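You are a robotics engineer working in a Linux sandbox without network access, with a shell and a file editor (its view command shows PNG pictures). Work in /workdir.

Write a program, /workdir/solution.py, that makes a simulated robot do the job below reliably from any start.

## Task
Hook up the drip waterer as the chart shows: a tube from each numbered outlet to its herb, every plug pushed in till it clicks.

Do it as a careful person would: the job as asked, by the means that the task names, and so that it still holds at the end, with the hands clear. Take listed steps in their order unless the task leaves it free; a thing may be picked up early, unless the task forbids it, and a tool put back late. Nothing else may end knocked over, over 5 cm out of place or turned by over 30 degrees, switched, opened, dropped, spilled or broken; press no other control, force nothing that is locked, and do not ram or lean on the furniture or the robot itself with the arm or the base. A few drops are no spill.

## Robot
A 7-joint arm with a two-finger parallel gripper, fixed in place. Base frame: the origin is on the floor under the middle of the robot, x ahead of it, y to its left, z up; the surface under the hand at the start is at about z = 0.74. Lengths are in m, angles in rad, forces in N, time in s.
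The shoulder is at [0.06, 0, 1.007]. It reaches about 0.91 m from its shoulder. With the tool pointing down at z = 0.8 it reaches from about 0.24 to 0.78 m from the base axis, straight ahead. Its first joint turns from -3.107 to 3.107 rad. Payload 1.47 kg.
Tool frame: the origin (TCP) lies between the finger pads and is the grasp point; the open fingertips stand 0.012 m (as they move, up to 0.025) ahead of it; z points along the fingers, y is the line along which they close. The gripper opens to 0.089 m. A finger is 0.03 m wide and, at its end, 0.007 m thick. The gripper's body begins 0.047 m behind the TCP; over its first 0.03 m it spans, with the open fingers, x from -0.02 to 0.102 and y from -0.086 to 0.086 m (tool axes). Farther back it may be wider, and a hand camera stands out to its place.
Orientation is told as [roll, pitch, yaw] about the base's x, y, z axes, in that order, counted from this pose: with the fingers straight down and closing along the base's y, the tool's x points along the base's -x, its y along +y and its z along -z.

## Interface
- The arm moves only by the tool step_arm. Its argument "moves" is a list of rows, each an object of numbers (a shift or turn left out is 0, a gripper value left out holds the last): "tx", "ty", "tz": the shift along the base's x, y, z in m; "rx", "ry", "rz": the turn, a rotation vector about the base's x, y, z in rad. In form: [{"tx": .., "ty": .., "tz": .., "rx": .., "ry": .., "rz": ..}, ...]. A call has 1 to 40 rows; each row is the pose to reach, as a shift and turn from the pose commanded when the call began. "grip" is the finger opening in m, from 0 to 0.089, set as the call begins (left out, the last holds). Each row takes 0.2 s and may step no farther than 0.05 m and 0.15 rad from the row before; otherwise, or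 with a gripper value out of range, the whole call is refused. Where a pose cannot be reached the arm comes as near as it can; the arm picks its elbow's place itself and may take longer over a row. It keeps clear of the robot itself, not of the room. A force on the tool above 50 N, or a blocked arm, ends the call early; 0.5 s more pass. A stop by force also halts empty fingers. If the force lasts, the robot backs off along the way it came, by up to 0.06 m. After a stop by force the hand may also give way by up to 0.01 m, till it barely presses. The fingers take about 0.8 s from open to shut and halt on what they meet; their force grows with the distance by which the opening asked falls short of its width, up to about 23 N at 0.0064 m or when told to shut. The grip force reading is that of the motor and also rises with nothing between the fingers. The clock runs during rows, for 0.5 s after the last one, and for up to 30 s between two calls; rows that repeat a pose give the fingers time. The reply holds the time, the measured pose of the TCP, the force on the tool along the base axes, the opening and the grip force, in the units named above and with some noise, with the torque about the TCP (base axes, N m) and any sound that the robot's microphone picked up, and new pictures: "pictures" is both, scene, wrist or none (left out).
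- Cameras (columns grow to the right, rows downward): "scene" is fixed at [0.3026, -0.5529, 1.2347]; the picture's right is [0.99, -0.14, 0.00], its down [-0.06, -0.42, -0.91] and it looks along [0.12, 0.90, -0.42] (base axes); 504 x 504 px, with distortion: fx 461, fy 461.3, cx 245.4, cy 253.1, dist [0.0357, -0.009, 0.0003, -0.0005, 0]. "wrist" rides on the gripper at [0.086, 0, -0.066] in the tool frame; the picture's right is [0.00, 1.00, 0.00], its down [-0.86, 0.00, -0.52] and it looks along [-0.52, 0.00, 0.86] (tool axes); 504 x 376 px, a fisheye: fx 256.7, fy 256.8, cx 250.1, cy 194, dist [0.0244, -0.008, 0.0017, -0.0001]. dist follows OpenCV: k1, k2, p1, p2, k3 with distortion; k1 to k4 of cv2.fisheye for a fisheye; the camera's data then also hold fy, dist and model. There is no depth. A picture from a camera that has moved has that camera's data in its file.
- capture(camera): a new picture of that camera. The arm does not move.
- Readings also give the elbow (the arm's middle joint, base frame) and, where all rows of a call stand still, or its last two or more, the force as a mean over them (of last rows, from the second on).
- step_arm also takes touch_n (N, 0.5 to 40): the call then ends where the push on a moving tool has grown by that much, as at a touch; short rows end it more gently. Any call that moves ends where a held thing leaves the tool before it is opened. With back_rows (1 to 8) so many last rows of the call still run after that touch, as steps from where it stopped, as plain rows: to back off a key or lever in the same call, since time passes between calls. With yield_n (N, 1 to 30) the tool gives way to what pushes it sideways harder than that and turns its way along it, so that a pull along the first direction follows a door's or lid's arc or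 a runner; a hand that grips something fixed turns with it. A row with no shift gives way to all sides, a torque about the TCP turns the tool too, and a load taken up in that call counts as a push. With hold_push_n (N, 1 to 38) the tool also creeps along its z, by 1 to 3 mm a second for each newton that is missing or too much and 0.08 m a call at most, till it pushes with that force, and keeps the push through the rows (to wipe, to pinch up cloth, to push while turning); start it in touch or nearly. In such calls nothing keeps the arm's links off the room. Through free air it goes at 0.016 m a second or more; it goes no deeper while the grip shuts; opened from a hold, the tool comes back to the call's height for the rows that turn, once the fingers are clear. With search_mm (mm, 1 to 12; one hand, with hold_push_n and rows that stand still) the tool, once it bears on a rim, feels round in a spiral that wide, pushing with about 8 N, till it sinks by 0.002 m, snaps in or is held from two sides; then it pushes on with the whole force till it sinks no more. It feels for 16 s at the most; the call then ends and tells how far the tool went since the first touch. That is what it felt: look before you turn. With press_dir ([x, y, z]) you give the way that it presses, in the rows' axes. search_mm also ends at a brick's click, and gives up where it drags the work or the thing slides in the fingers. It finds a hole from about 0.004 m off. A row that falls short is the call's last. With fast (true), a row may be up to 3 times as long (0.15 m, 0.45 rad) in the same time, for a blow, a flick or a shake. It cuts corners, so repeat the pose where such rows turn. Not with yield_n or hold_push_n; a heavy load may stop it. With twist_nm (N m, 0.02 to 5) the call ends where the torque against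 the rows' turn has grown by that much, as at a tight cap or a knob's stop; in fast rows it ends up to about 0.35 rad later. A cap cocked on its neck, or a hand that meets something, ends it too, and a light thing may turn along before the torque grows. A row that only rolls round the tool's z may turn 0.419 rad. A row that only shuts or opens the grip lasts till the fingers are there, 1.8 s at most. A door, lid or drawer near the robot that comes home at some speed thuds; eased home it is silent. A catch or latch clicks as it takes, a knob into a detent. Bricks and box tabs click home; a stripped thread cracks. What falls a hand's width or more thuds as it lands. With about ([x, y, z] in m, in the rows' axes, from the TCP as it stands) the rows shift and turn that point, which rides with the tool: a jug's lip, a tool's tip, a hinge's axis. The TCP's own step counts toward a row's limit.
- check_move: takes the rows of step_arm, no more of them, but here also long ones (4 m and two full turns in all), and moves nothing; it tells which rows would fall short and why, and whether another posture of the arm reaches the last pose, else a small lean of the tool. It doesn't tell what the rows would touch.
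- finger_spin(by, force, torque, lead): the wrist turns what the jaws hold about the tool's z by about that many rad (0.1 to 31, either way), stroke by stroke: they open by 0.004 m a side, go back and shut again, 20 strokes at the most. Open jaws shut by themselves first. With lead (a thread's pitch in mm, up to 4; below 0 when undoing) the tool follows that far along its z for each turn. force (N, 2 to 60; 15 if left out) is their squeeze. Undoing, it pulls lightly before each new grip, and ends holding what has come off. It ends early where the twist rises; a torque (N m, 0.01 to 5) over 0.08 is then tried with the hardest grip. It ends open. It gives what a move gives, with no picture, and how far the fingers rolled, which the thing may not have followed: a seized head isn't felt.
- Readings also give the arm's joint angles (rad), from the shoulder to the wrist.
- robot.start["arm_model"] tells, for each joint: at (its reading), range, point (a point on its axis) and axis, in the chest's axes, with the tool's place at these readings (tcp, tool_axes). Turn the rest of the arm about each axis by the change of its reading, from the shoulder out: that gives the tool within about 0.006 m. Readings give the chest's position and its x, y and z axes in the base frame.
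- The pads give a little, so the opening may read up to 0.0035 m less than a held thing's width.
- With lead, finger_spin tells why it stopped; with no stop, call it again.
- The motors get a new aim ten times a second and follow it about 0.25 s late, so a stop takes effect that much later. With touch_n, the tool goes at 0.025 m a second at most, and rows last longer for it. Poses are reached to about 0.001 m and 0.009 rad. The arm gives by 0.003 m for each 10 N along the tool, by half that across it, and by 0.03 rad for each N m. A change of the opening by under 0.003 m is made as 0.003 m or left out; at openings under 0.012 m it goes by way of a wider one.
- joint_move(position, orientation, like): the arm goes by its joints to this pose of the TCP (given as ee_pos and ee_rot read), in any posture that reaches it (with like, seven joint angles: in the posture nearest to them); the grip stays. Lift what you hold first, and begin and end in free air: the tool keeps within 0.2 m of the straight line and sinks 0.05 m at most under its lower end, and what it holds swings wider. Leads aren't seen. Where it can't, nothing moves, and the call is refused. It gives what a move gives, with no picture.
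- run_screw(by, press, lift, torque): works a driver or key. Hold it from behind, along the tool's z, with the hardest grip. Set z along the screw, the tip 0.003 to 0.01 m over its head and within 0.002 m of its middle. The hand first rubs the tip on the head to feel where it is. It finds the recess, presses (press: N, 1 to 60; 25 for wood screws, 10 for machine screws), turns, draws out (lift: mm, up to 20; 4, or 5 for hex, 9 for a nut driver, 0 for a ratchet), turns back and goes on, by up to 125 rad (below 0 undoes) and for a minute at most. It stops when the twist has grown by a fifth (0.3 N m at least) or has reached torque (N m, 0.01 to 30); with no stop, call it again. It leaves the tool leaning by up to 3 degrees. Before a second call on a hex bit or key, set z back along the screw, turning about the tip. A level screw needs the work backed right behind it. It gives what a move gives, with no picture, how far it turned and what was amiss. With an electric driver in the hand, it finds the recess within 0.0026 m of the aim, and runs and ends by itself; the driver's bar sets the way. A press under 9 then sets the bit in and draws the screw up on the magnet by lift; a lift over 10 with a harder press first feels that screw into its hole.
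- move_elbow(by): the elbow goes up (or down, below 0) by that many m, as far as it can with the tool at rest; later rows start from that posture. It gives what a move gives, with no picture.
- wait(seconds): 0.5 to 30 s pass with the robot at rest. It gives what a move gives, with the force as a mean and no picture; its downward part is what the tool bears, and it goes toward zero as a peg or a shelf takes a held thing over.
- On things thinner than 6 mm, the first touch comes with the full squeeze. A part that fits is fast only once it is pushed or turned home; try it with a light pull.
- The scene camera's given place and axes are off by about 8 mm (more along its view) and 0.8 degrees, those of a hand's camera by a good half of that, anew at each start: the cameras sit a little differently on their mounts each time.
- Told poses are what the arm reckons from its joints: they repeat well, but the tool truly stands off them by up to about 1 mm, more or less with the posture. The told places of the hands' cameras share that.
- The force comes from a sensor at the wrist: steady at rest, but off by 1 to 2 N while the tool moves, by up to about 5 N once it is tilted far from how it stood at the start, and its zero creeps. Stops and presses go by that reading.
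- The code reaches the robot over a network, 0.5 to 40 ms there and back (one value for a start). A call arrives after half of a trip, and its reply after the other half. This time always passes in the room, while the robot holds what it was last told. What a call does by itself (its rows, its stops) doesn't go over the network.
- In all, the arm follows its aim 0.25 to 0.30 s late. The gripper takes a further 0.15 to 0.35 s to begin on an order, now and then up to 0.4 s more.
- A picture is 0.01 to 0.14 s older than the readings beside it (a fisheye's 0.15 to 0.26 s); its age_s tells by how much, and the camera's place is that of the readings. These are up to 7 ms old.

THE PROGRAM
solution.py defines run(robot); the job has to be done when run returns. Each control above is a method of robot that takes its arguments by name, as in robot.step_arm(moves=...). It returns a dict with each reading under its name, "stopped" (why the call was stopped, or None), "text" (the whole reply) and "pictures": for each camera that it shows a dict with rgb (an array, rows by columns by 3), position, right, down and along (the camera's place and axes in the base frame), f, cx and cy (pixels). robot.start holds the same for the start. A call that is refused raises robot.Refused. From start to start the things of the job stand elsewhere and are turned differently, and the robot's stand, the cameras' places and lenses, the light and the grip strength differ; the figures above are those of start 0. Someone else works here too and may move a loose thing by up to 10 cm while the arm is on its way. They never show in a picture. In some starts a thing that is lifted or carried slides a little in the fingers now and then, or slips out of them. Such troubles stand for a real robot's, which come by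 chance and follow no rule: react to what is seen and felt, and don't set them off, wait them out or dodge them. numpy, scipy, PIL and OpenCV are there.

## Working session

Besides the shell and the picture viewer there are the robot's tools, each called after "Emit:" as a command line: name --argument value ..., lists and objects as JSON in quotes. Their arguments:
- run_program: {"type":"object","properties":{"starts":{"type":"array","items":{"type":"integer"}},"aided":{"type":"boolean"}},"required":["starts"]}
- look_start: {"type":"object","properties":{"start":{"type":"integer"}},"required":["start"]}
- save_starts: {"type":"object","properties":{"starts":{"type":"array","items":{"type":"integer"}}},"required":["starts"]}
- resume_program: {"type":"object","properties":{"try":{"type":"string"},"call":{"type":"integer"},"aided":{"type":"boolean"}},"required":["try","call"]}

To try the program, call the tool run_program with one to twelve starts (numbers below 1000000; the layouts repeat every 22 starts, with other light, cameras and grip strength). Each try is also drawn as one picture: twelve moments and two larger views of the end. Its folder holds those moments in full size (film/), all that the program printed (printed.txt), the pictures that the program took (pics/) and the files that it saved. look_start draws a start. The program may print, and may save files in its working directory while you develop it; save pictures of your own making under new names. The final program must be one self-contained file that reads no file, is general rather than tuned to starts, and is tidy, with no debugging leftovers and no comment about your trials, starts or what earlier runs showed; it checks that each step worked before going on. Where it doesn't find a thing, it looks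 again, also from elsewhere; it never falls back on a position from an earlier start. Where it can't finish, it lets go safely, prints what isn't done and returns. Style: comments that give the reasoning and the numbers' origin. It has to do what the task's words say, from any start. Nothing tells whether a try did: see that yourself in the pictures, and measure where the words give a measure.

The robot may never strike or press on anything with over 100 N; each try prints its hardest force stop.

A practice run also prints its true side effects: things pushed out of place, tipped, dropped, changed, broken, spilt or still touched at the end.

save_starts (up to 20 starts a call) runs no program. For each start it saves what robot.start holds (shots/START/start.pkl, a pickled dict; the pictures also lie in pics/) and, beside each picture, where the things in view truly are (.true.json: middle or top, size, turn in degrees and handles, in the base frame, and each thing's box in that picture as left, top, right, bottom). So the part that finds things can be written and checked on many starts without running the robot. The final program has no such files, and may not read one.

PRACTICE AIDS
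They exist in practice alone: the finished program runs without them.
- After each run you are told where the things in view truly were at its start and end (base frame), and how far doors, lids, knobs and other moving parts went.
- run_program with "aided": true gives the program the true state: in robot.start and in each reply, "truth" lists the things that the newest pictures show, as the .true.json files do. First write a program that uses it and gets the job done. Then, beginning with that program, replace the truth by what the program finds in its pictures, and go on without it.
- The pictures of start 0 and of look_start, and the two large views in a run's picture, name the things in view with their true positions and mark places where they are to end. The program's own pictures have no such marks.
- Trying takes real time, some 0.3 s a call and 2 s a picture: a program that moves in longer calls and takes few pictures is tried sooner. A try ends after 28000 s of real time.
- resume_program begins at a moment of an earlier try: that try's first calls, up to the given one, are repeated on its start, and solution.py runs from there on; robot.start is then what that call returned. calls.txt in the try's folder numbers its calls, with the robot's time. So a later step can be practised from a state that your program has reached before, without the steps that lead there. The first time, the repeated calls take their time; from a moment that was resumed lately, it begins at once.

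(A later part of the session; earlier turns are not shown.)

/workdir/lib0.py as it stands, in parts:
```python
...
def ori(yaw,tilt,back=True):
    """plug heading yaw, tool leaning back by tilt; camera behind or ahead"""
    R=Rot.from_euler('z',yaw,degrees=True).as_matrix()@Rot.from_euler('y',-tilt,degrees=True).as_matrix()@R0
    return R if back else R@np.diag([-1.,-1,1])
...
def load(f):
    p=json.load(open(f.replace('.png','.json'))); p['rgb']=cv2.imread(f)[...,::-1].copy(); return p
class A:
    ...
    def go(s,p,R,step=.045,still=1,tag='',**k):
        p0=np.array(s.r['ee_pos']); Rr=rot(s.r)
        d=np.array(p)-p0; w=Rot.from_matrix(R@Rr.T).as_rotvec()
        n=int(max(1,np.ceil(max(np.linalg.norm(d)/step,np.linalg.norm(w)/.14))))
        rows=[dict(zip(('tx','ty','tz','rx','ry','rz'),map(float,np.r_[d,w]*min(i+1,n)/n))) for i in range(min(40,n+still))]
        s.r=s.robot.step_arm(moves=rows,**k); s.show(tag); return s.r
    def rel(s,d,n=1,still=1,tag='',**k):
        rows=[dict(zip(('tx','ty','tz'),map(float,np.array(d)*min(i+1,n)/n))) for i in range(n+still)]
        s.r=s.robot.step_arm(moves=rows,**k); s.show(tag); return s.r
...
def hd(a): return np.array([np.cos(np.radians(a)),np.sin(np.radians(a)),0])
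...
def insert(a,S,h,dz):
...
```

View /workdir/v/a.png

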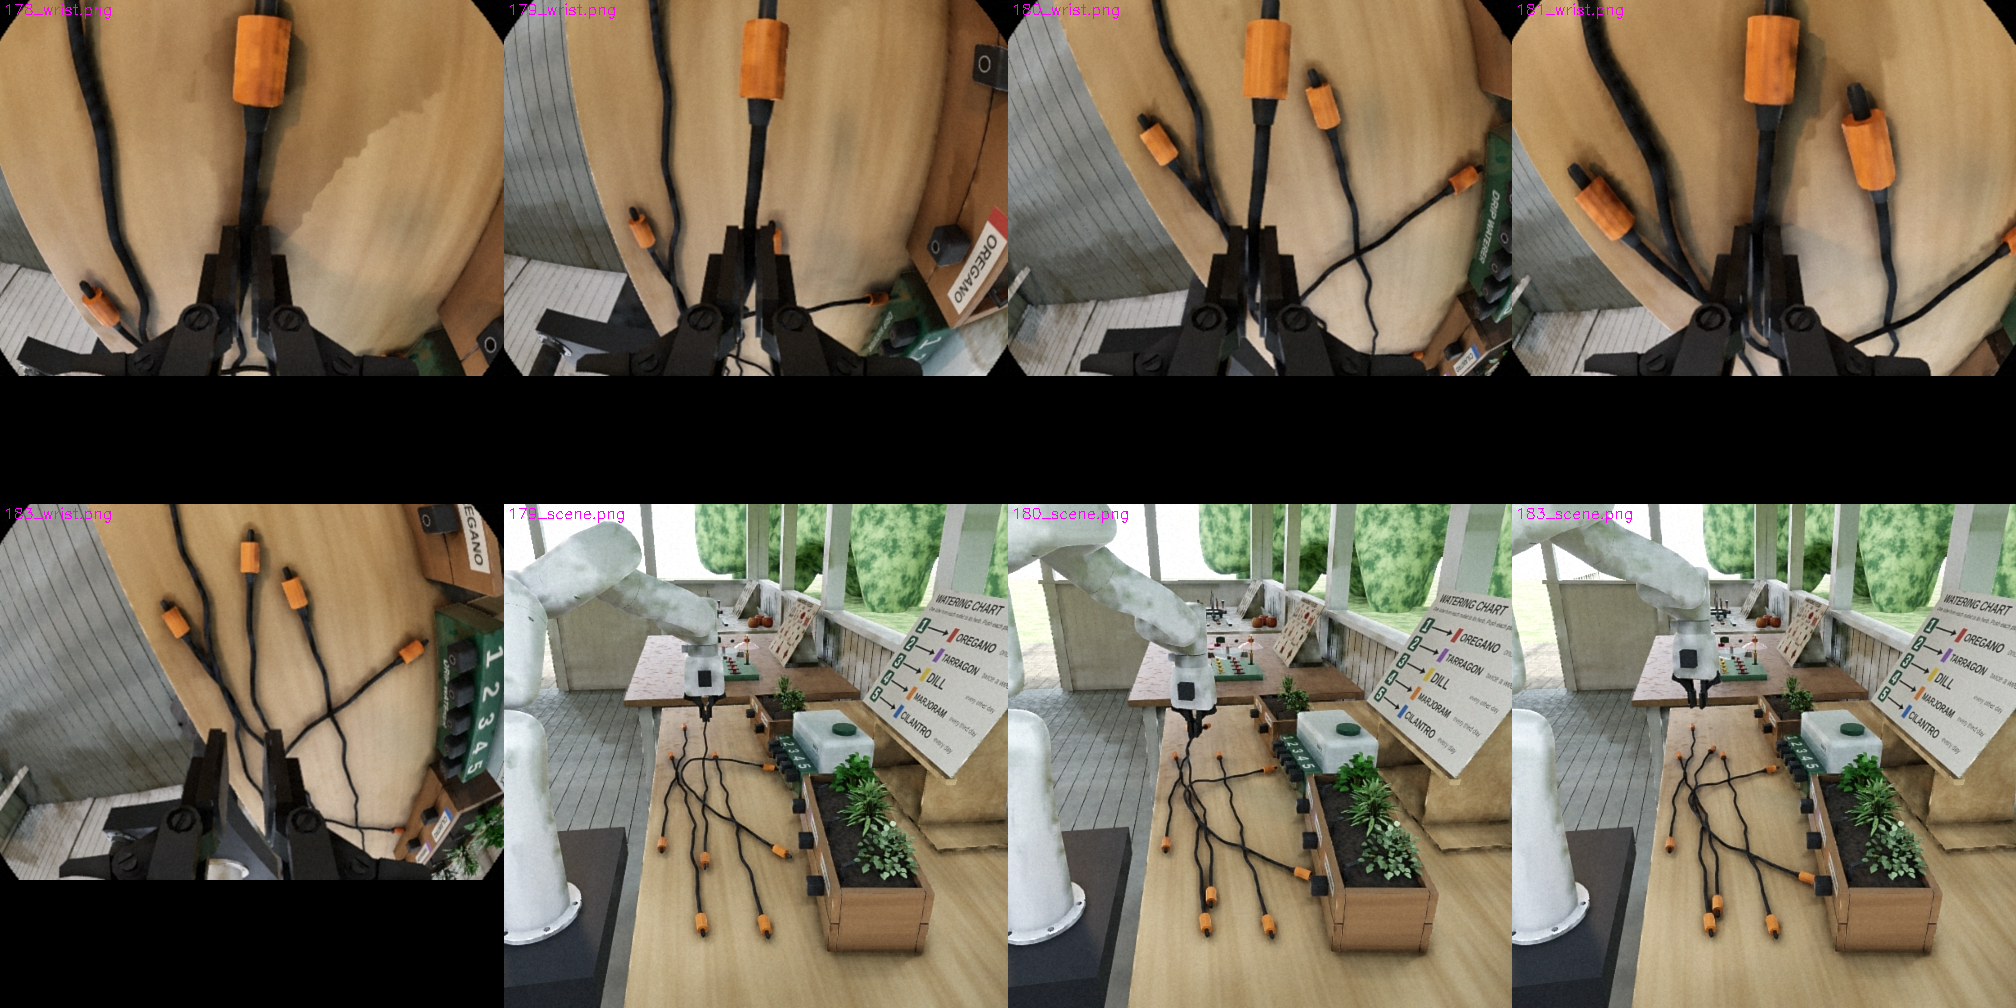

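```bash
cd /workdir && ls && cat lib0.py && cat mont.py && cat t1.py && ls runs shots | head -60
```

```text
__pycache__
cal0.npy
lib0.py
mont.py
pics
runs
shots
solution.py
start0
t1.py
v
import numpy as np, cv2, json, pickle
from scipy.spatial.transform import Rotation as Rot
from scipy.optimize import least_squares
R0=np.diag([-1.,1,-1])
def rot(r): return Rot.from_euler('xyz',r['ee_rot']).as_matrix()@R0
def ori(yaw,tilt,back=True):
    """plug heading yaw, tool leaning back by tilt; camera behind or ahead"""
    R=Rot.from_euler('z',yaw,degrees=True).as_matrix()@Rot.from_euler('y',-tilt,degrees=True).as_matrix()@R0
    return R if back else R@np.diag([-1.,-1,1])
class Cam:
    def __init__(s,p,d=np.zeros(6)):
        s.p=p; R=np.array([p['right'],p['down'],p['along']]).T
        u,_,vt=np.linalg.svd(R); s.Rt=u@vt; s.tt=np.array(p['position'],float); s.fix(d)
        s.f=np.array([p['f'],p['fy']]); s.c=np.array([p['cx'],p['cy']]); s.k=np.array(p['dist']); s.rgb=p.get('rgb')
    def fix(s,d):
        s.R=s.Rt@Rot.from_rotvec(d[:3]).as_matrix(); s.t=s.tt+s.Rt@d[3:6]; return s
    def proj(s,P):
        q=(np.asarray(P)-s.t)@s.R; r=np.hypot(q[...,0],q[...,1])+1e-12
        th=np.arctan2(r,q[...,2]); t2=th*th;k=s.k
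        if s.p['model']!='fisheye':
            x=q[...,:2]/q[...,2:]; r2=(x*x).sum(-1,keepdims=True); return x*(1+k[0]*r2+k[1]*r2*r2)*s.f+s.c
        td=th*(1+t2*(k[0]+t2*(k[1]+t2*(k[2]+t2*k[3]))))
        return q[...,:2]*(td/r)[...,None]*s.f+s.c
    def ray(s,uv):
        m=(np.asarray(uv,float)-s.c)/s.f; td=np.linalg.norm(m,axis=-1)+1e-12; th=td.copy();k=s.k
        for _ in range(8):
            t2=th*th; th=td/(1+t2*(k[0]+t2*(k[1]+t2*(k[2]+t2*k[3]))))
        return np.concatenate([m*(np.sin(th)/td)[...,None],np.cos(th)[...,None]],-1)@s.R.T
    def onz(s,uv,z):
        d=s.ray(uv); return s.t+d*((z-s.t[2])/d[...,2])[...,None]
def load(f):
    p=json.load(open(f.replace('.png','.json'))); p['rgb']=cv2.imread(f)[...,::-1].copy(); return p
class A:
    def __init__(s,robot):
        s.robot=robot; s.r=robot.start; s.v=True
    def show(s,tag=''):
        r=s.r
        extra=[l for l in r['text'].split('\n') if not l.startswith(('clock','ee_','wrist_f','moment','opening','finger_f','joint','elbow','chest'))]
        if s.v: print(tag,r['clock'],r['ee_pos'],r['ee_rot'],'F',r['wrist_force'],'M',r['moment'],r['opening'],r['finger_force'],np.round(r['joint angles'],2).tolist(),r['stopped'],extra)
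    def go(s,p,R,step=.045,still=1,tag='',**k):
        p0=np.array(s.r['ee_pos']); Rr=rot(s.r)
        d=np.array(p)-p0; w=Rot.from_matrix(R@Rr.T).as_rotvec()
        n=int(max(1,np.ceil(max(np.linalg.norm(d)/step,np.linalg.norm(w)/.14))))
        rows=[dict(zip(('tx','ty','tz','rx','ry','rz'),map(float,np.r_[d,w]*min(i+1,n)/n))) for i in range(min(40,n+still))]
        s.r=s.robot.step_arm(moves=rows,**k); s.show(tag); return s.r
    def rel(s,d,n=1,still=1,tag='',**k):
        rows=[dict(zip(('tx','ty','tz'),map(float,np.array(d)*min(i+1,n)/n))) for i in range(n+still)]
        s.r=s.robot.step_arm(moves=rows,**k); s.show(tag); return s.r
    def jm(s,p,R,like=None):
        e=Rot.from_matrix(R@R0).as_euler('xyz')
        k={} if like is None else dict(like=list(map(float,like)))
        s.r=s.robot.joint_move(position=list(map(float,p)),orientation=list(map(float,e)),**k); s.show('jm')
def hd(a): return np.array([np.cos(np.radians(a)),np.sin(np.radians(a)),0])
def pick(a,c,h):
    c=np.array(c); sh=c+hd(h)*0.0115
    p=sh-hd(h)*0.0175; p[2]=0.80
    a.go(p+[0,0,.1],ori(h,0),grip=0.024)
    p[2]=0.772; a.go(p,ori(h,0))
    a.rel([0,0,-.015],n=10,touch_n=3,tag='touch')
    a.rel([0,0,0.001],tag='up')
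    a.rel([0,0,0.0],tag='close',grip=0.0,still=5,pictures='wrist')
    return a.r['ee_pos'][2]-0.7475
def insert(a,S,h,dz):
    S=np.array(S); u=hd(h); p=S-u*(0.0175+0.012+0.004)+[0,0,dz]
    a.go(p-u*.02+[0,0,.04],ori(h,0))
    a.go(p,ori(h,0),still=3,pictures='wrist'); a.v=False
    F0=np.array(a.r['mean force']); F=F0*0
    for i in range(30):
        lat=F-u*(F@u)
        r=a.rel(u*.001+lat*0.0002,still=2); F=np.array(r['mean force'])-F0
        d=np.array(r['ee_pos'])-S
        print(i,'%.4f %.4f %.4f'%(d@u+.0175,d@hd(h+90),d[2]-dz),np.round([F@u,F@hd(h+90),F[2]],1),r.get('heard'))
        if r.get('heard') or F@u<-20: break
    a.v=True
    a.rel(-u*.002,still=2,tag='pull')
    a.rel([0,0,0],grip=0.022,still=4,tag='open',pictures='wrist')
    a.rel(np.array([0,0,.07]),n=3,pictures='both')
import sys,cv2,numpy as np
def mont(files,cols,out,scale=1,labels=None):
    ims=[cv2.imread(f) if isinstance(f,str) else f for f in files]
    ims=[cv2.resize(i,None,fx=scale,fy=scale,interpolation=cv2.INTER_CUBIC if scale>1 else cv2.INTER_AREA) for i in ims]
    h=max(i.shape[0] for i in ims);w=max(i.shape[1] for i in ims)
    rows=(len(ims)+cols-1)//cols
    M=np.zeros((rows*h,cols*w,3),np.uint8)
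    for k,i in enumerate(ims):
        i=i.copy()
        if labels: cv2.putText(i,str(labels[k]),(3,14),0,0.5,(255,0,255),1)
        M[k//cols*h:k//cols*h+i.shape[0],k%cols*w:k%cols*w+i.shape[1]]=i
    cv2.imwrite(out,M)
if __name__=='__main__':
    mont(sys.argv[4:],int(sys.argv[2]),sys.argv[1],float(sys.argv[3]),[f.split('/')[-1] for f in sys.argv[4:]])
from lib0 import *
import glob
from scipy import ndimage as ndi
fs=sorted(glob.glob('runs/005_start0/pics/*wrist.png'))[:18]
cams=[Cam(load(f)) for f in fs]
byn={f[-13:-10]:c for f,c in zip(fs,cams)}
def tri(obs):
    A=0;b=0
    for c,uv in obs:
        d=c.ray(uv);M=np.eye(3)-np.outer(d,d);A=A+M;b=b+M@c.t
    return np.linalg.solve(A,b)
k=2016/1988
def px(n,x,y): return byn[n],np.array([x*k%504,y*k%376])
S=[tri([px('006',847,553),px('005',204,596)]),tri([px('006',790,554),px('005',152,596)]),tri([px('006',729,555),px('007',1338,556)]),tri([px('006',671,560),px('007',1280,571)]),tri([px('006',623,566),px('007',1226,586)]),
tri([px('003',1744,208),px('005',383,577)]),tri([px('003',1910,200),px('001',919,194)]),tri([px('010',343,945),px('008',1724,641)]),tri([px('010',205,982),px('011',856,967)]),tri([px('011',720,1018),px('017',873,1244)])]
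S=np.array(S);print(S.round(4))
def samp(g,uv): return ndi.map_coordinates(g,[uv[...,1],uv[...,0]],order=1,mode='constant',cval=255)
a=np.arange(24)*2*np.pi/24
def ring(c,P,yaw,R=0.0043):
    g=c.rgb.astype(float).mean(2); v=np.array([-np.sin(yaw),np.cos(yaw),0]);up=np.array([0,0,1.])
    o=np.arange(-16,16.01,.5)*0.0005*2
    G=P+o[:,None,None]*v+o[None,:,None]*up
    circ=np.cos(a)[:,None]*v+np.sin(a)[:,None]*up
    def score(G):
        s=[samp(g,c.proj(G[...,None,:]+circ*r)) for r in (R-.0016,R,R+.0016)]
        return np.sqrt(np.clip(s[1]-np.maximum(s[0],s[2]),0,40)).mean(-1)-np.clip(np.maximum(s[0],s[2]).mean(-1)-70,0,100)/10
    sc=score(G);i=np.unravel_index(sc.argmax(),sc.shape);P=G[i]
    o=np.arange(-6,6.01)*0.0001
    G=P+o[:,None,None]*v+o[None,:,None]*up
    sc=samp(g,c.proj(G[...,None,:]+circ*R)).mean(-1);j=np.unravel_index(sc.argmax(),sc.shape)
    prof=[samp(g,c.proj(G[j]+circ*r)).mean() for r in np.arange(0,.011,.0005)]
    return c.proj(G[j]),score(G[j]),prof
yaws=np.radians([4]*5+[0]*2+[-7]*3)
obs=[]
for ci,c in enumerate(cams):
    for j,P in enumerate(S):
        if np.linalg.norm(P-c.t)>.25: continue
        uv,s,prof=ring(c,P,yaws[j])
        if s>2.6: obs.append((ci,j,uv))
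        if s>4.6: print(ci,j,np.round(prof).astype(int))
PL=np.array([t['centre'] for t in json.load(open('shots/0/pics/000_wrist.true.json'))['things'] if t['name']=='tube plug'])
for ci,c in enumerate(cams):
    f=c.rgb.astype(float);o=(f[...,0]-f[...,2])/(f.sum(2)+30); m=(o>.35)&(f[...,0]>130)
    l,n=ndi.label(m)
    for j,P in enumerate(PL):
        uv=c.proj(P)
        for i in range(1,n+1):
            yy,xx=np.nonzero(l==i)
            if len(xx)>60 and np.hypot(xx.mean()-uv[0],yy.mean()-uv[1])<10 and 30<xx.mean()<470 and 20<yy.mean()<235 and np.linalg.norm(P-c.t)>.15: obs.append((ci,10+j,np.array([xx.mean(),yy.mean()])))
X0=np.r_[S,PL]
def res(x):
    X=x[6:].reshape(-1,3); [c.fix(x[:6]) for c in cams]
    return np.concatenate([cams[ci].proj(X[j])-uv for ci,j,uv in obs]+[(X-X0).ravel()*10])
r=least_squares(res,np.r_[np.zeros(6),X0.ravel()],loss='soft_l1',f_scale=.5,x_scale=.001)
print(len(obs),r.x[:6].round(4));X=r.x[6:].reshape(-1,3);print(X.round(4));print((X[10:]-PL).round(4))
e=np.linalg.norm(res(r.x)[:2*len(obs)].reshape(-1,2),axis=1);print(np.round(e,1))
print(np.linalg.norm(np.diff(X[:10],axis=0),axis=1))
np.save('cal0.npy',r.x)
runs:
003_start4
004_start0
005_start0
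006_start0
007_start0
008_start0
009_start0
010_start0

shots:
0
1
10
11
12
13
14
15
16
17
18
19
2
20
21
22
23
24
25
3
4
44
45
5
6
7
8
9
```

View /workdir/start0/pics/000_scene.png

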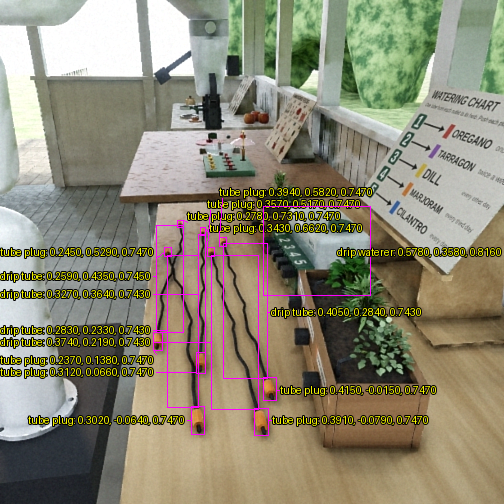

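View /workdir/start0/pics/000_wrist.png

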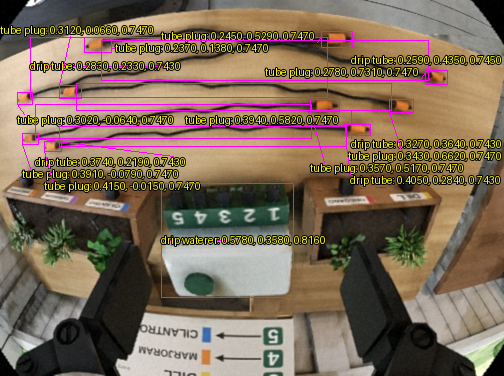

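```bash
cd /workdir && python3 mont.py v/a.png 4 1 $(for i in 0 1 2 3 4 5 6 7 8 9 10 11; do echo shots/$i/pics/000_wrist.png; done); python3 mont.py v/b.png 4 1 $(for i in 12 13 14 15 16 17 18 19 20 21 22 23; do echo shots/$i/pics/000_wrist.png; done); cat shots/0/pics/000_wrist.true.json | head -60; ls shots/0 shots/0/pics; python3 -c "
import pickle
d=pickle.load(open('shots/0/start.pkl','rb'))
print(d['arm_model']); print(d['text'])"
```

```text
{"time_s": 0.0, "things": [{"name": "drip tube", "centre": [0.283, 0.233, 0.743], "corners": [[0.248, 0.507, 0.747], [0.301, -0.043, 0.747], [0.301, -0.043, 0.747], [0.248, 0.507, 0.747]], "top_z": 0.747, "box": [30, 37, 327, 97]}, {"name": "tube plug", "centre": [0.245, 0.529, 0.747], "size": [0.015, 0.015, 0.047], "yaw": 9.0, "tilt": 90, "foot_top_z": [0.74, 0.755], "box": [321, 31, 352, 47]}, {"name": "tube plug", "centre": [0.302, -0.064, 0.747], "size": [0.015, 0.015, 0.047], "yaw": -176.0, "tilt": 90, "foot_top_z": [0.74, 0.755], "box": [17, 92, 32, 104]}, {"name": "drip tube", "centre": [0.259, 0.435, 0.745], "corners": [[0.237, 0.159, 0.747], [0.237, 0.159, 0.747], [0.279, 0.71, 0.747], [0.279, 0.71, 0.747]], "top_z": 0.749, "box": [101, 40, 428, 80]}, {"name": "tube plug", "centre": [0.278, 0.731, 0.747], "size": [0.015, 0.015, 0.047], "yaw": 3.0, "tilt": 90, "foot_top_z": [0.738, 0.756], "box": [425, 70, 447, 84]}, {"name": "tube plug", "centre": [0.237, 0.138, 0.747], "size": [0.015, 0.015, 0.047], "yaw": -180.0, "tilt": 90, "foot_top_z": [0.738, 0.756], "box": [84, 37, 111, 52]}, {"name": "drip tube", "centre": [0.327, 0.364, 0.743], "corners": [[0.313, 0.088, 0.747], [0.313, 0.088, 0.747], [0.342, 0.641, 0.747], [0.342, 0.641, 0.747]], "top_z": 0.747, "box": [76, 83, 391, 110]}, {"name": "tube plug", "centre": [0.343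, 0.662, 0.747], "size": [0.015, 0.015, 0.047], "yaw": -3.0, "tilt": 90, "foot_top_z": [0.74, 0.755], "box": [389, 99, 413, 112]}, {"name": "tube plug", "centre": [0.312, 0.066, 0.747], "size": [0.015, 0.015, 0.047], "yaw": 177.0, "tilt": 90, "foot_top_z": [0.74, 0.755], "box": [59, 85, 81, 98]}, {"name": "drip tube", "centre": [0.374, 0.219, 0.743], "corners": [[0.358, 0.495, 0.747], [0.39, -0.058, 0.747], [0.39, -0.058, 0.747], [0.358, 0.495, 0.747]], "top_z": 0.747, "box": [35, 104, 311, 138]}, {"name": "tube plug", "centre": [0.357, 0.517, 0.747], "size": [0.015, 0.015, 0.047], "yaw": 3.0, "tilt": 90, "foot_top_z": [0.74, 0.755], "box": [310, 99, 339, 111]}, {"name": "tube plug", "centre": [0.391, -0.079, 0.747], "size": [0.015, 0.015, 0.047], "yaw": -176.0, "tilt": 90, "foot_top_z": [0.74, 0.755], "box": [22, 133, 38, 144]}, {"name": "drip tube", "centre": [0.405, 0.284, 0.743], "corners": [[0.395, 0.561, 0.747], [0.415, 0.007, 0.747], [0.415, 0.007, 0.747], [0.395, 0.561, 0.747]], "top_z": 0.747, "box": [59, 126, 346, 146]}, {"name": "tube plug", "centre": [0.394, 0.582, 0.747], "size": [0.015, 0.015, 0.047], "yaw": 2.0, "tilt": 90, "foot_top_z": [0.74, 0.755], "box": [345, 124, 370, 135]}, {"name": "tube plug", "centre": [0.415, -0.015, 0.747], "size": [0.015, 0.015, 0.047], "yaw": -177.0, "tilt": 90, "foot_top_z": [0.74, 0.755], "box": [44, 141, 61, 151]}, {"name": "drip waterer", "centre": [0.578, 0.358, 0.816], "size": [0.21, 0.184, 0.152], "yaw": -86.0, "tilt": 0, "foot_top_z": [0.74, 0.892], "box": [161, 183, 293, 297]}]}shots/0:
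pics
start.pkl

shots/0/pics:
000_scene.json
000_scene.png
000_scene.true.json
000_wrist.json
000_wrist.png
000_wrist.true.json
{'at': [0.90303, 0.06545, 0.01449, 1.5893, -0.00087, 1.48772, -2.22407], 'range': [[-3.05433, 3.05433], [-2.02458, 2.05949], [-3.05433, 3.05433], [-0.05236, 3.15905], [-3.05433, 3.05433], [-1.65806, 3.10669], [-3.05433, 3.05433]], 'point': [[0.06, 0.0, 0.0], [0.06, 0.0, 0.0], [0.0719, 0.015, 0.2924], [0.1037, 0.0566, 0.2889], [0.3152, 0.3328, 0.3375], [0.3152, 0.3328, 0.3375], [0.3613, 0.3931, 0.2404]], 'axis': [[0.0, 0.0, 1.0], [-0.7852, 0.6193, 0.0], [0.0405, 0.0513, 0.9979], [-0.794, 0.6079, 0.0009], [0.6057, 0.7913, -0.0838], [-0.7941, 0.6078, 0.0001], [-0.0006, -0.0005, -1.0]], 'slides': [False, False, False, False, False, False, False], 'tcp': [0.3612, 0.393, 0.0906], 'tool_axes': [[-1.0, 0.0, 0.0006], [0.0, 1.0, -0.0005], [-0.0006, -0.0005, -1.0]]}
clock: 0.0
ee_pos: [0.3612, 0.393, 1.0977]
ee_rot: [0.0, 0.0, 0.0]
wrist_force: [0.0, 0.0, 0.0]
moment: [0.0, 0.0, 0.0]
opening: 0.0888
finger_force: 0.1
joint angles: [0.902, 0.065, 0.014, 1.59, 0.0, 1.487, -2.224]
elbow: [0.1041, 0.0571, 1.2958]
chest position: [-0.0002, 0.0001, 1.007]
chest axes: [[1.0, 0.0004, 0.0], [-0.0004, 1.0, 0.0], [0.0, 0.0, 1.0]]
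```

View /workdir/v/a.png

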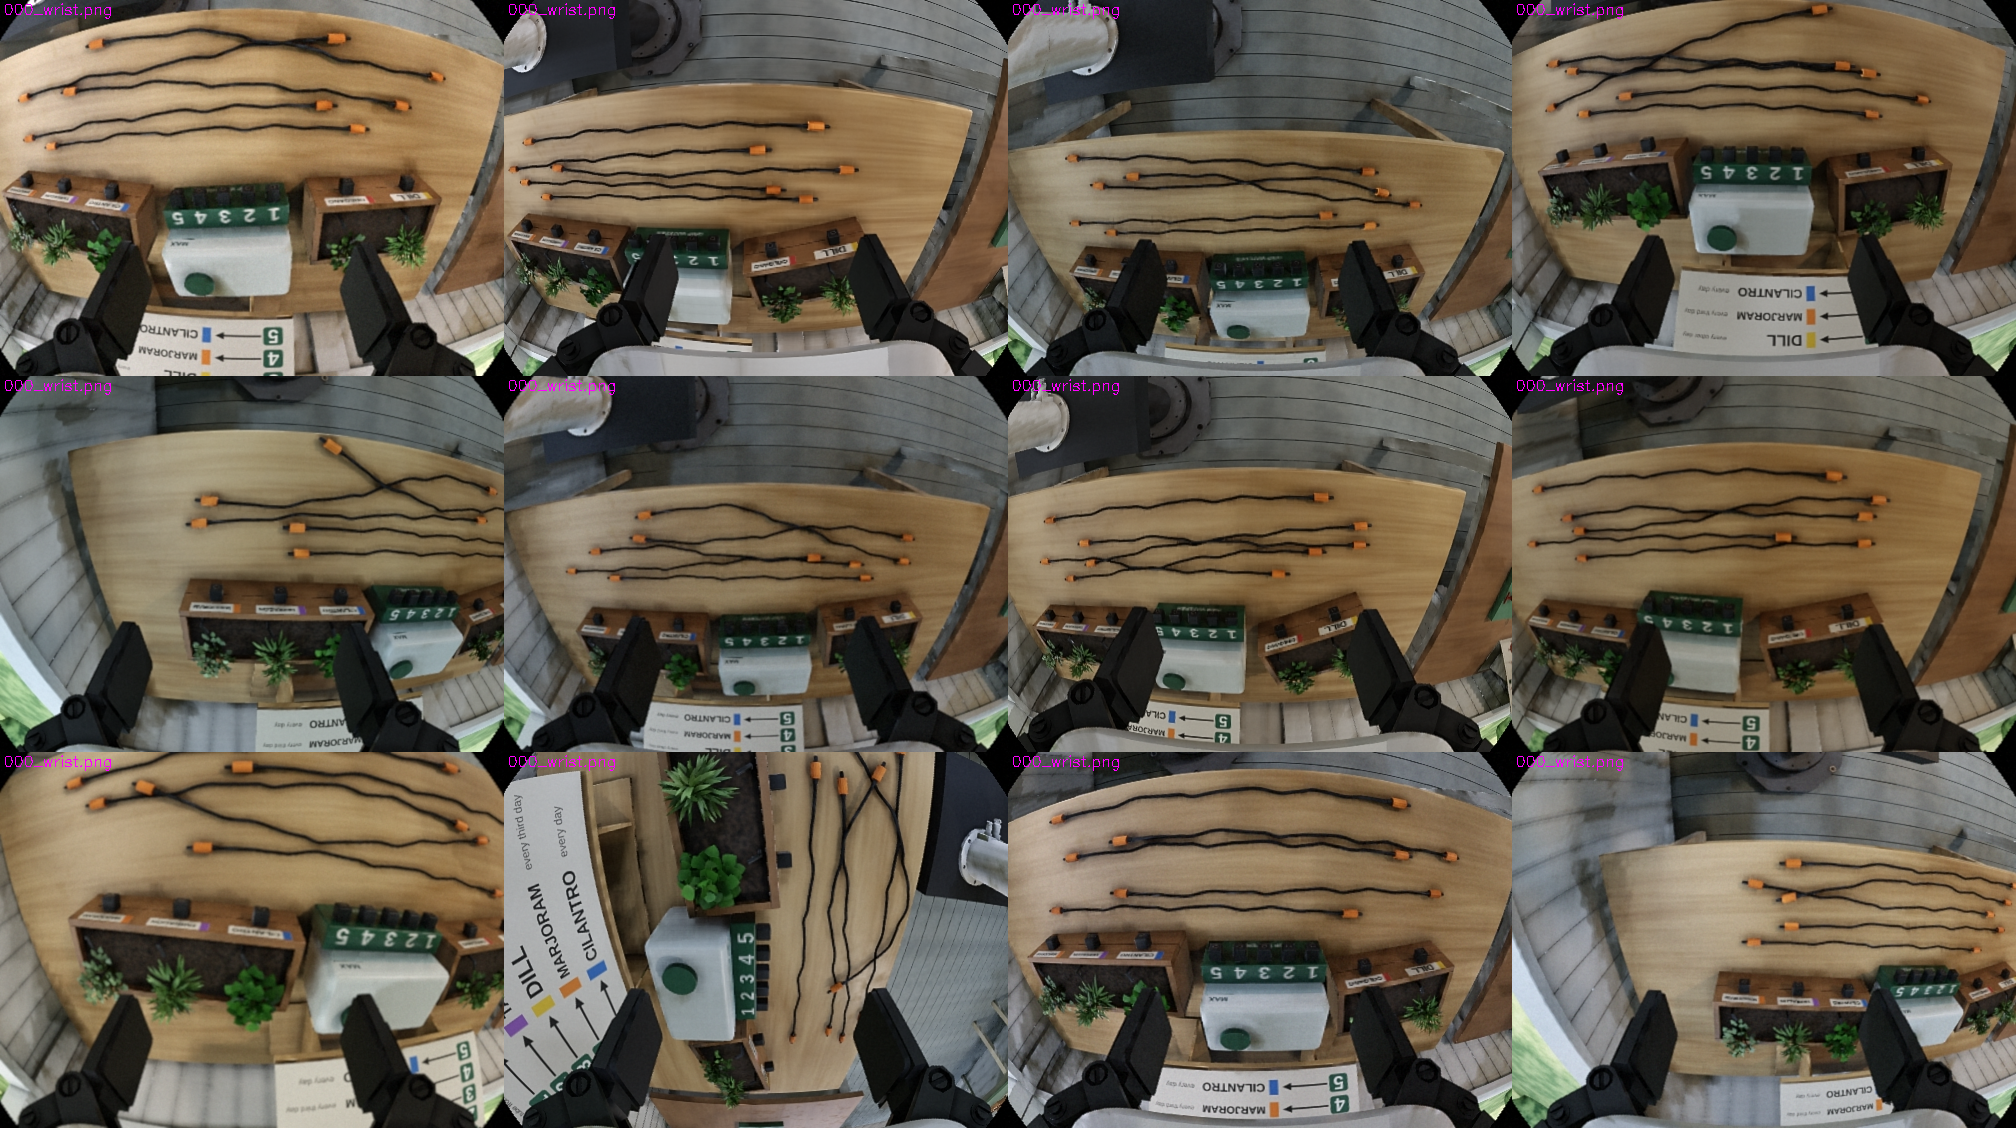

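View /workdir/v/b.png

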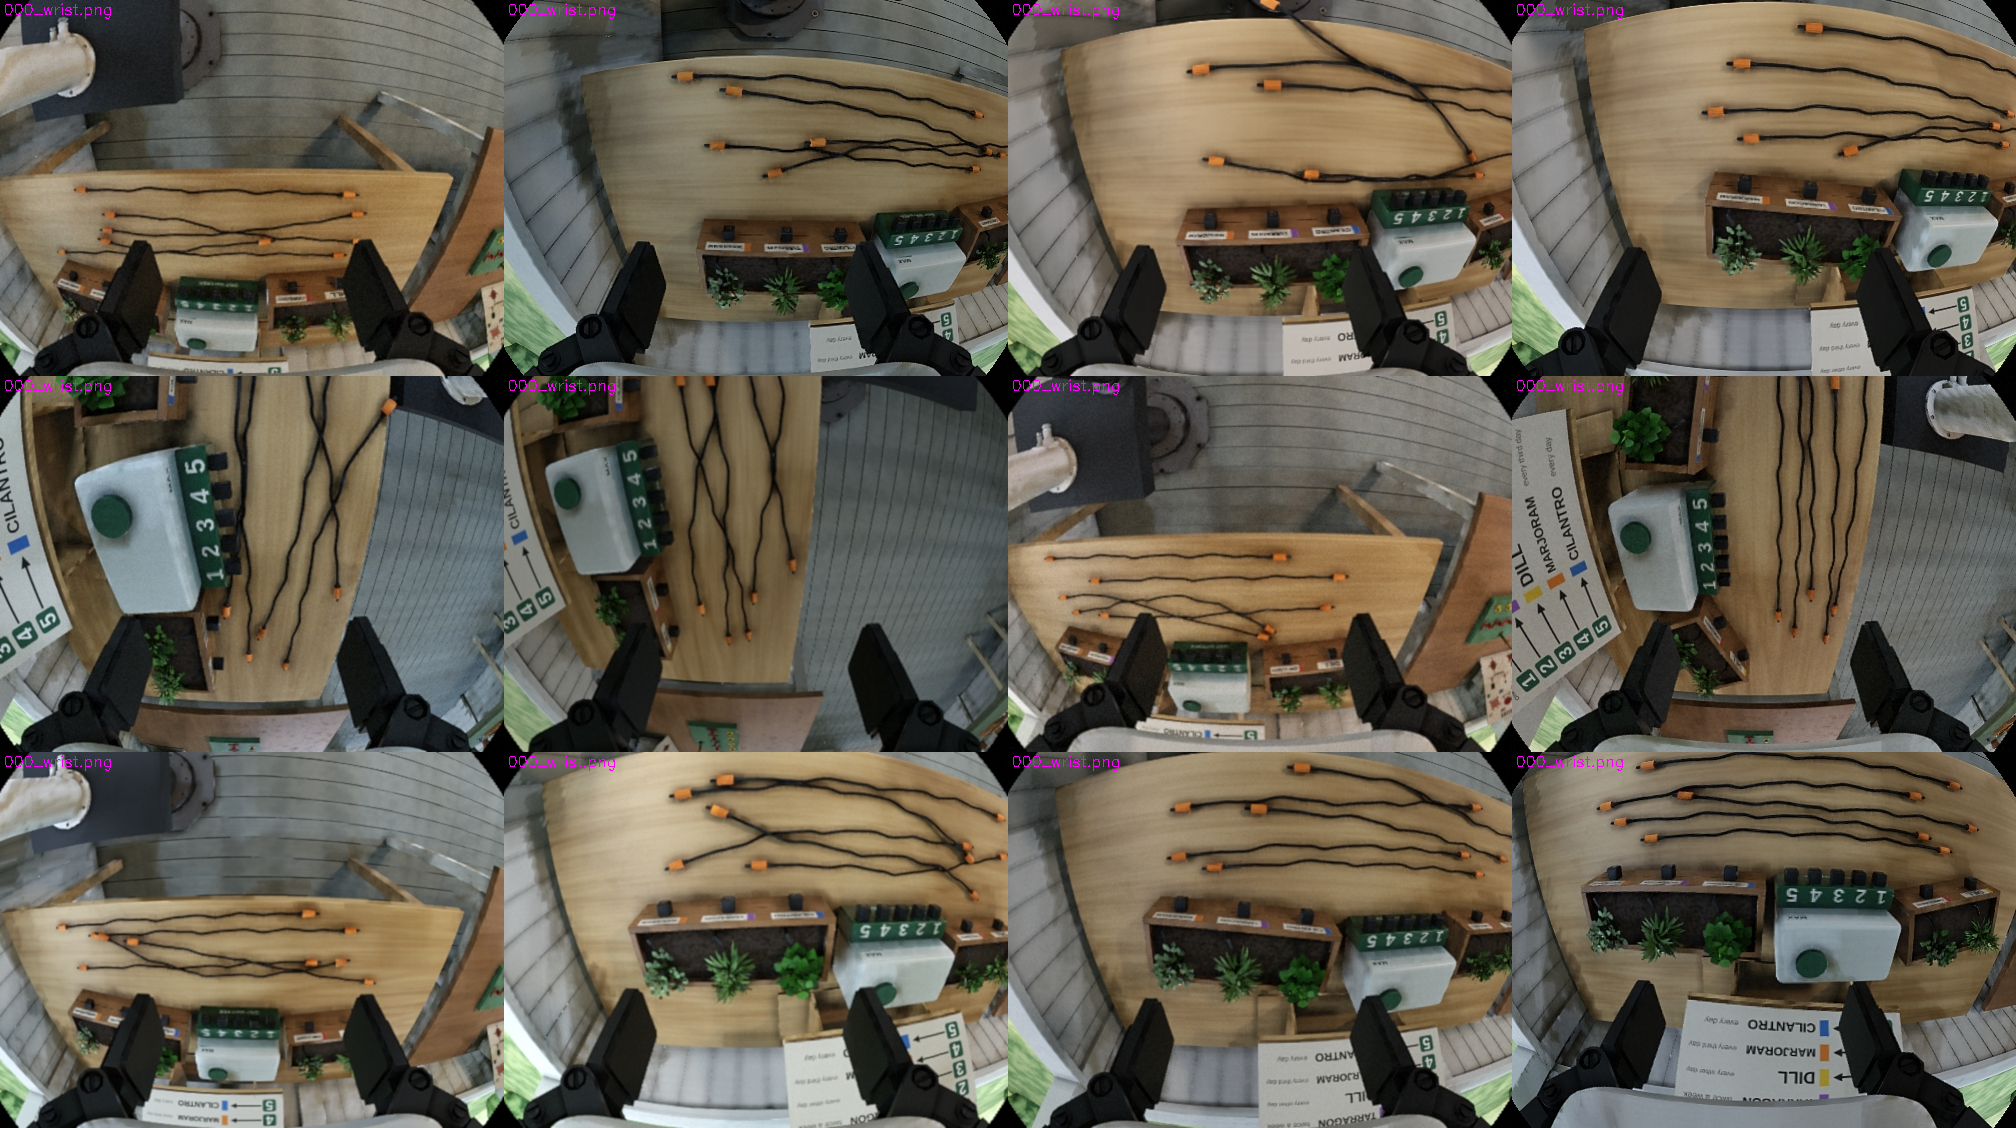

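```bash
cd /workdir && cat > solution.py <<'EOF'
import sys; sys.path.insert(0,'/workdir')
from lib0 import *
L=20
def pick2(a,c,h):
    c=np.array(c); sh=c+hd(h)*0.0115
    p=sh-hd(h)*0.0245; p[2]=0.90
    R=ori(h,L,False)
    a.go(p+[0,0,.05],R,grip=0.024)
    p[2]=0.83; a.go(p,R,still=2,pictures='wrist')
    p[2]=0.776; a.go(p,R,still=2,pictures='wrist')
    a.rel([0,0,-.015],n=10,touch_n=3,tag='touch')
    a.rel([0,0,0.0008],tag='up')
    a.rel([0,0,0.0],tag='close',grip=0.0,still=5,pictures='wrist')
    dz=a.r['ee_pos'][2]-0.7475
    a.rel([0,0,.12],n=4,pictures='both')
    return dz
def ins2(a,S,h,dz):
    S=np.array(S); u=hd(h); p=S-u*(0.0245+0.012+0.004)+[0,0,dz+.0005]
    R=ori(h,L,False)
    a.go(p-u*.08+[0,0,.06],R)
    a.go(p-u*.08+[0,0,.0],ori(h,L+15,False),still=3,pictures='wrist')
    a.go(p-u*.08+[0,0,.0],R,still=3,pictures='wrist')
    a.go(p,R,still=3,pictures='both'); a.v=False
    F0=np.array(a.r['mean force']); F=F0*0
    for i in range(30):
        lat=F-u*(F@u)
        r=a.rel(u*.001+lat*0.0002,still=2); F=np.array(r['mean force'])-F0
        d=np.array(r['ee_pos'])-S
        if abs(F@u)>1.5 or r.get('heard'): print(i,'%.4f %.4f %.4f'%(d@u+.0245,d@hd(h+90),d[2]-dz),np.round([F@u,F@hd(h+90),F[2]],1),r.get('heard'))
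        if r.get('heard') or F@u<-22: break
    a.v=True
    a.rel(-u*.004,still=2,tag='pull')
    a.rel([0,0,0],grip=0.022,still=4,tag='open',pictures='wrist')
    a.rel(np.array([0,0,.09]),n=3,pictures='both')
def run(robot):
    a=A(robot); a.v=False
    a.go([.35,.4,1.05],ori(-90,0))
    dz=pick2(a,[.357,.517,.7475],93)
    ins2(a,[0.4652,0.5555,.8017],4,dz)
    a.go([.36,.3,1.05],ori(0,0,False),still=2,pictures='both')
    print([(t['centre'],t['yaw']) for t in a.r['truth'] if t['name']=='tube plug'])
EOF
```

```text
(no output)
```

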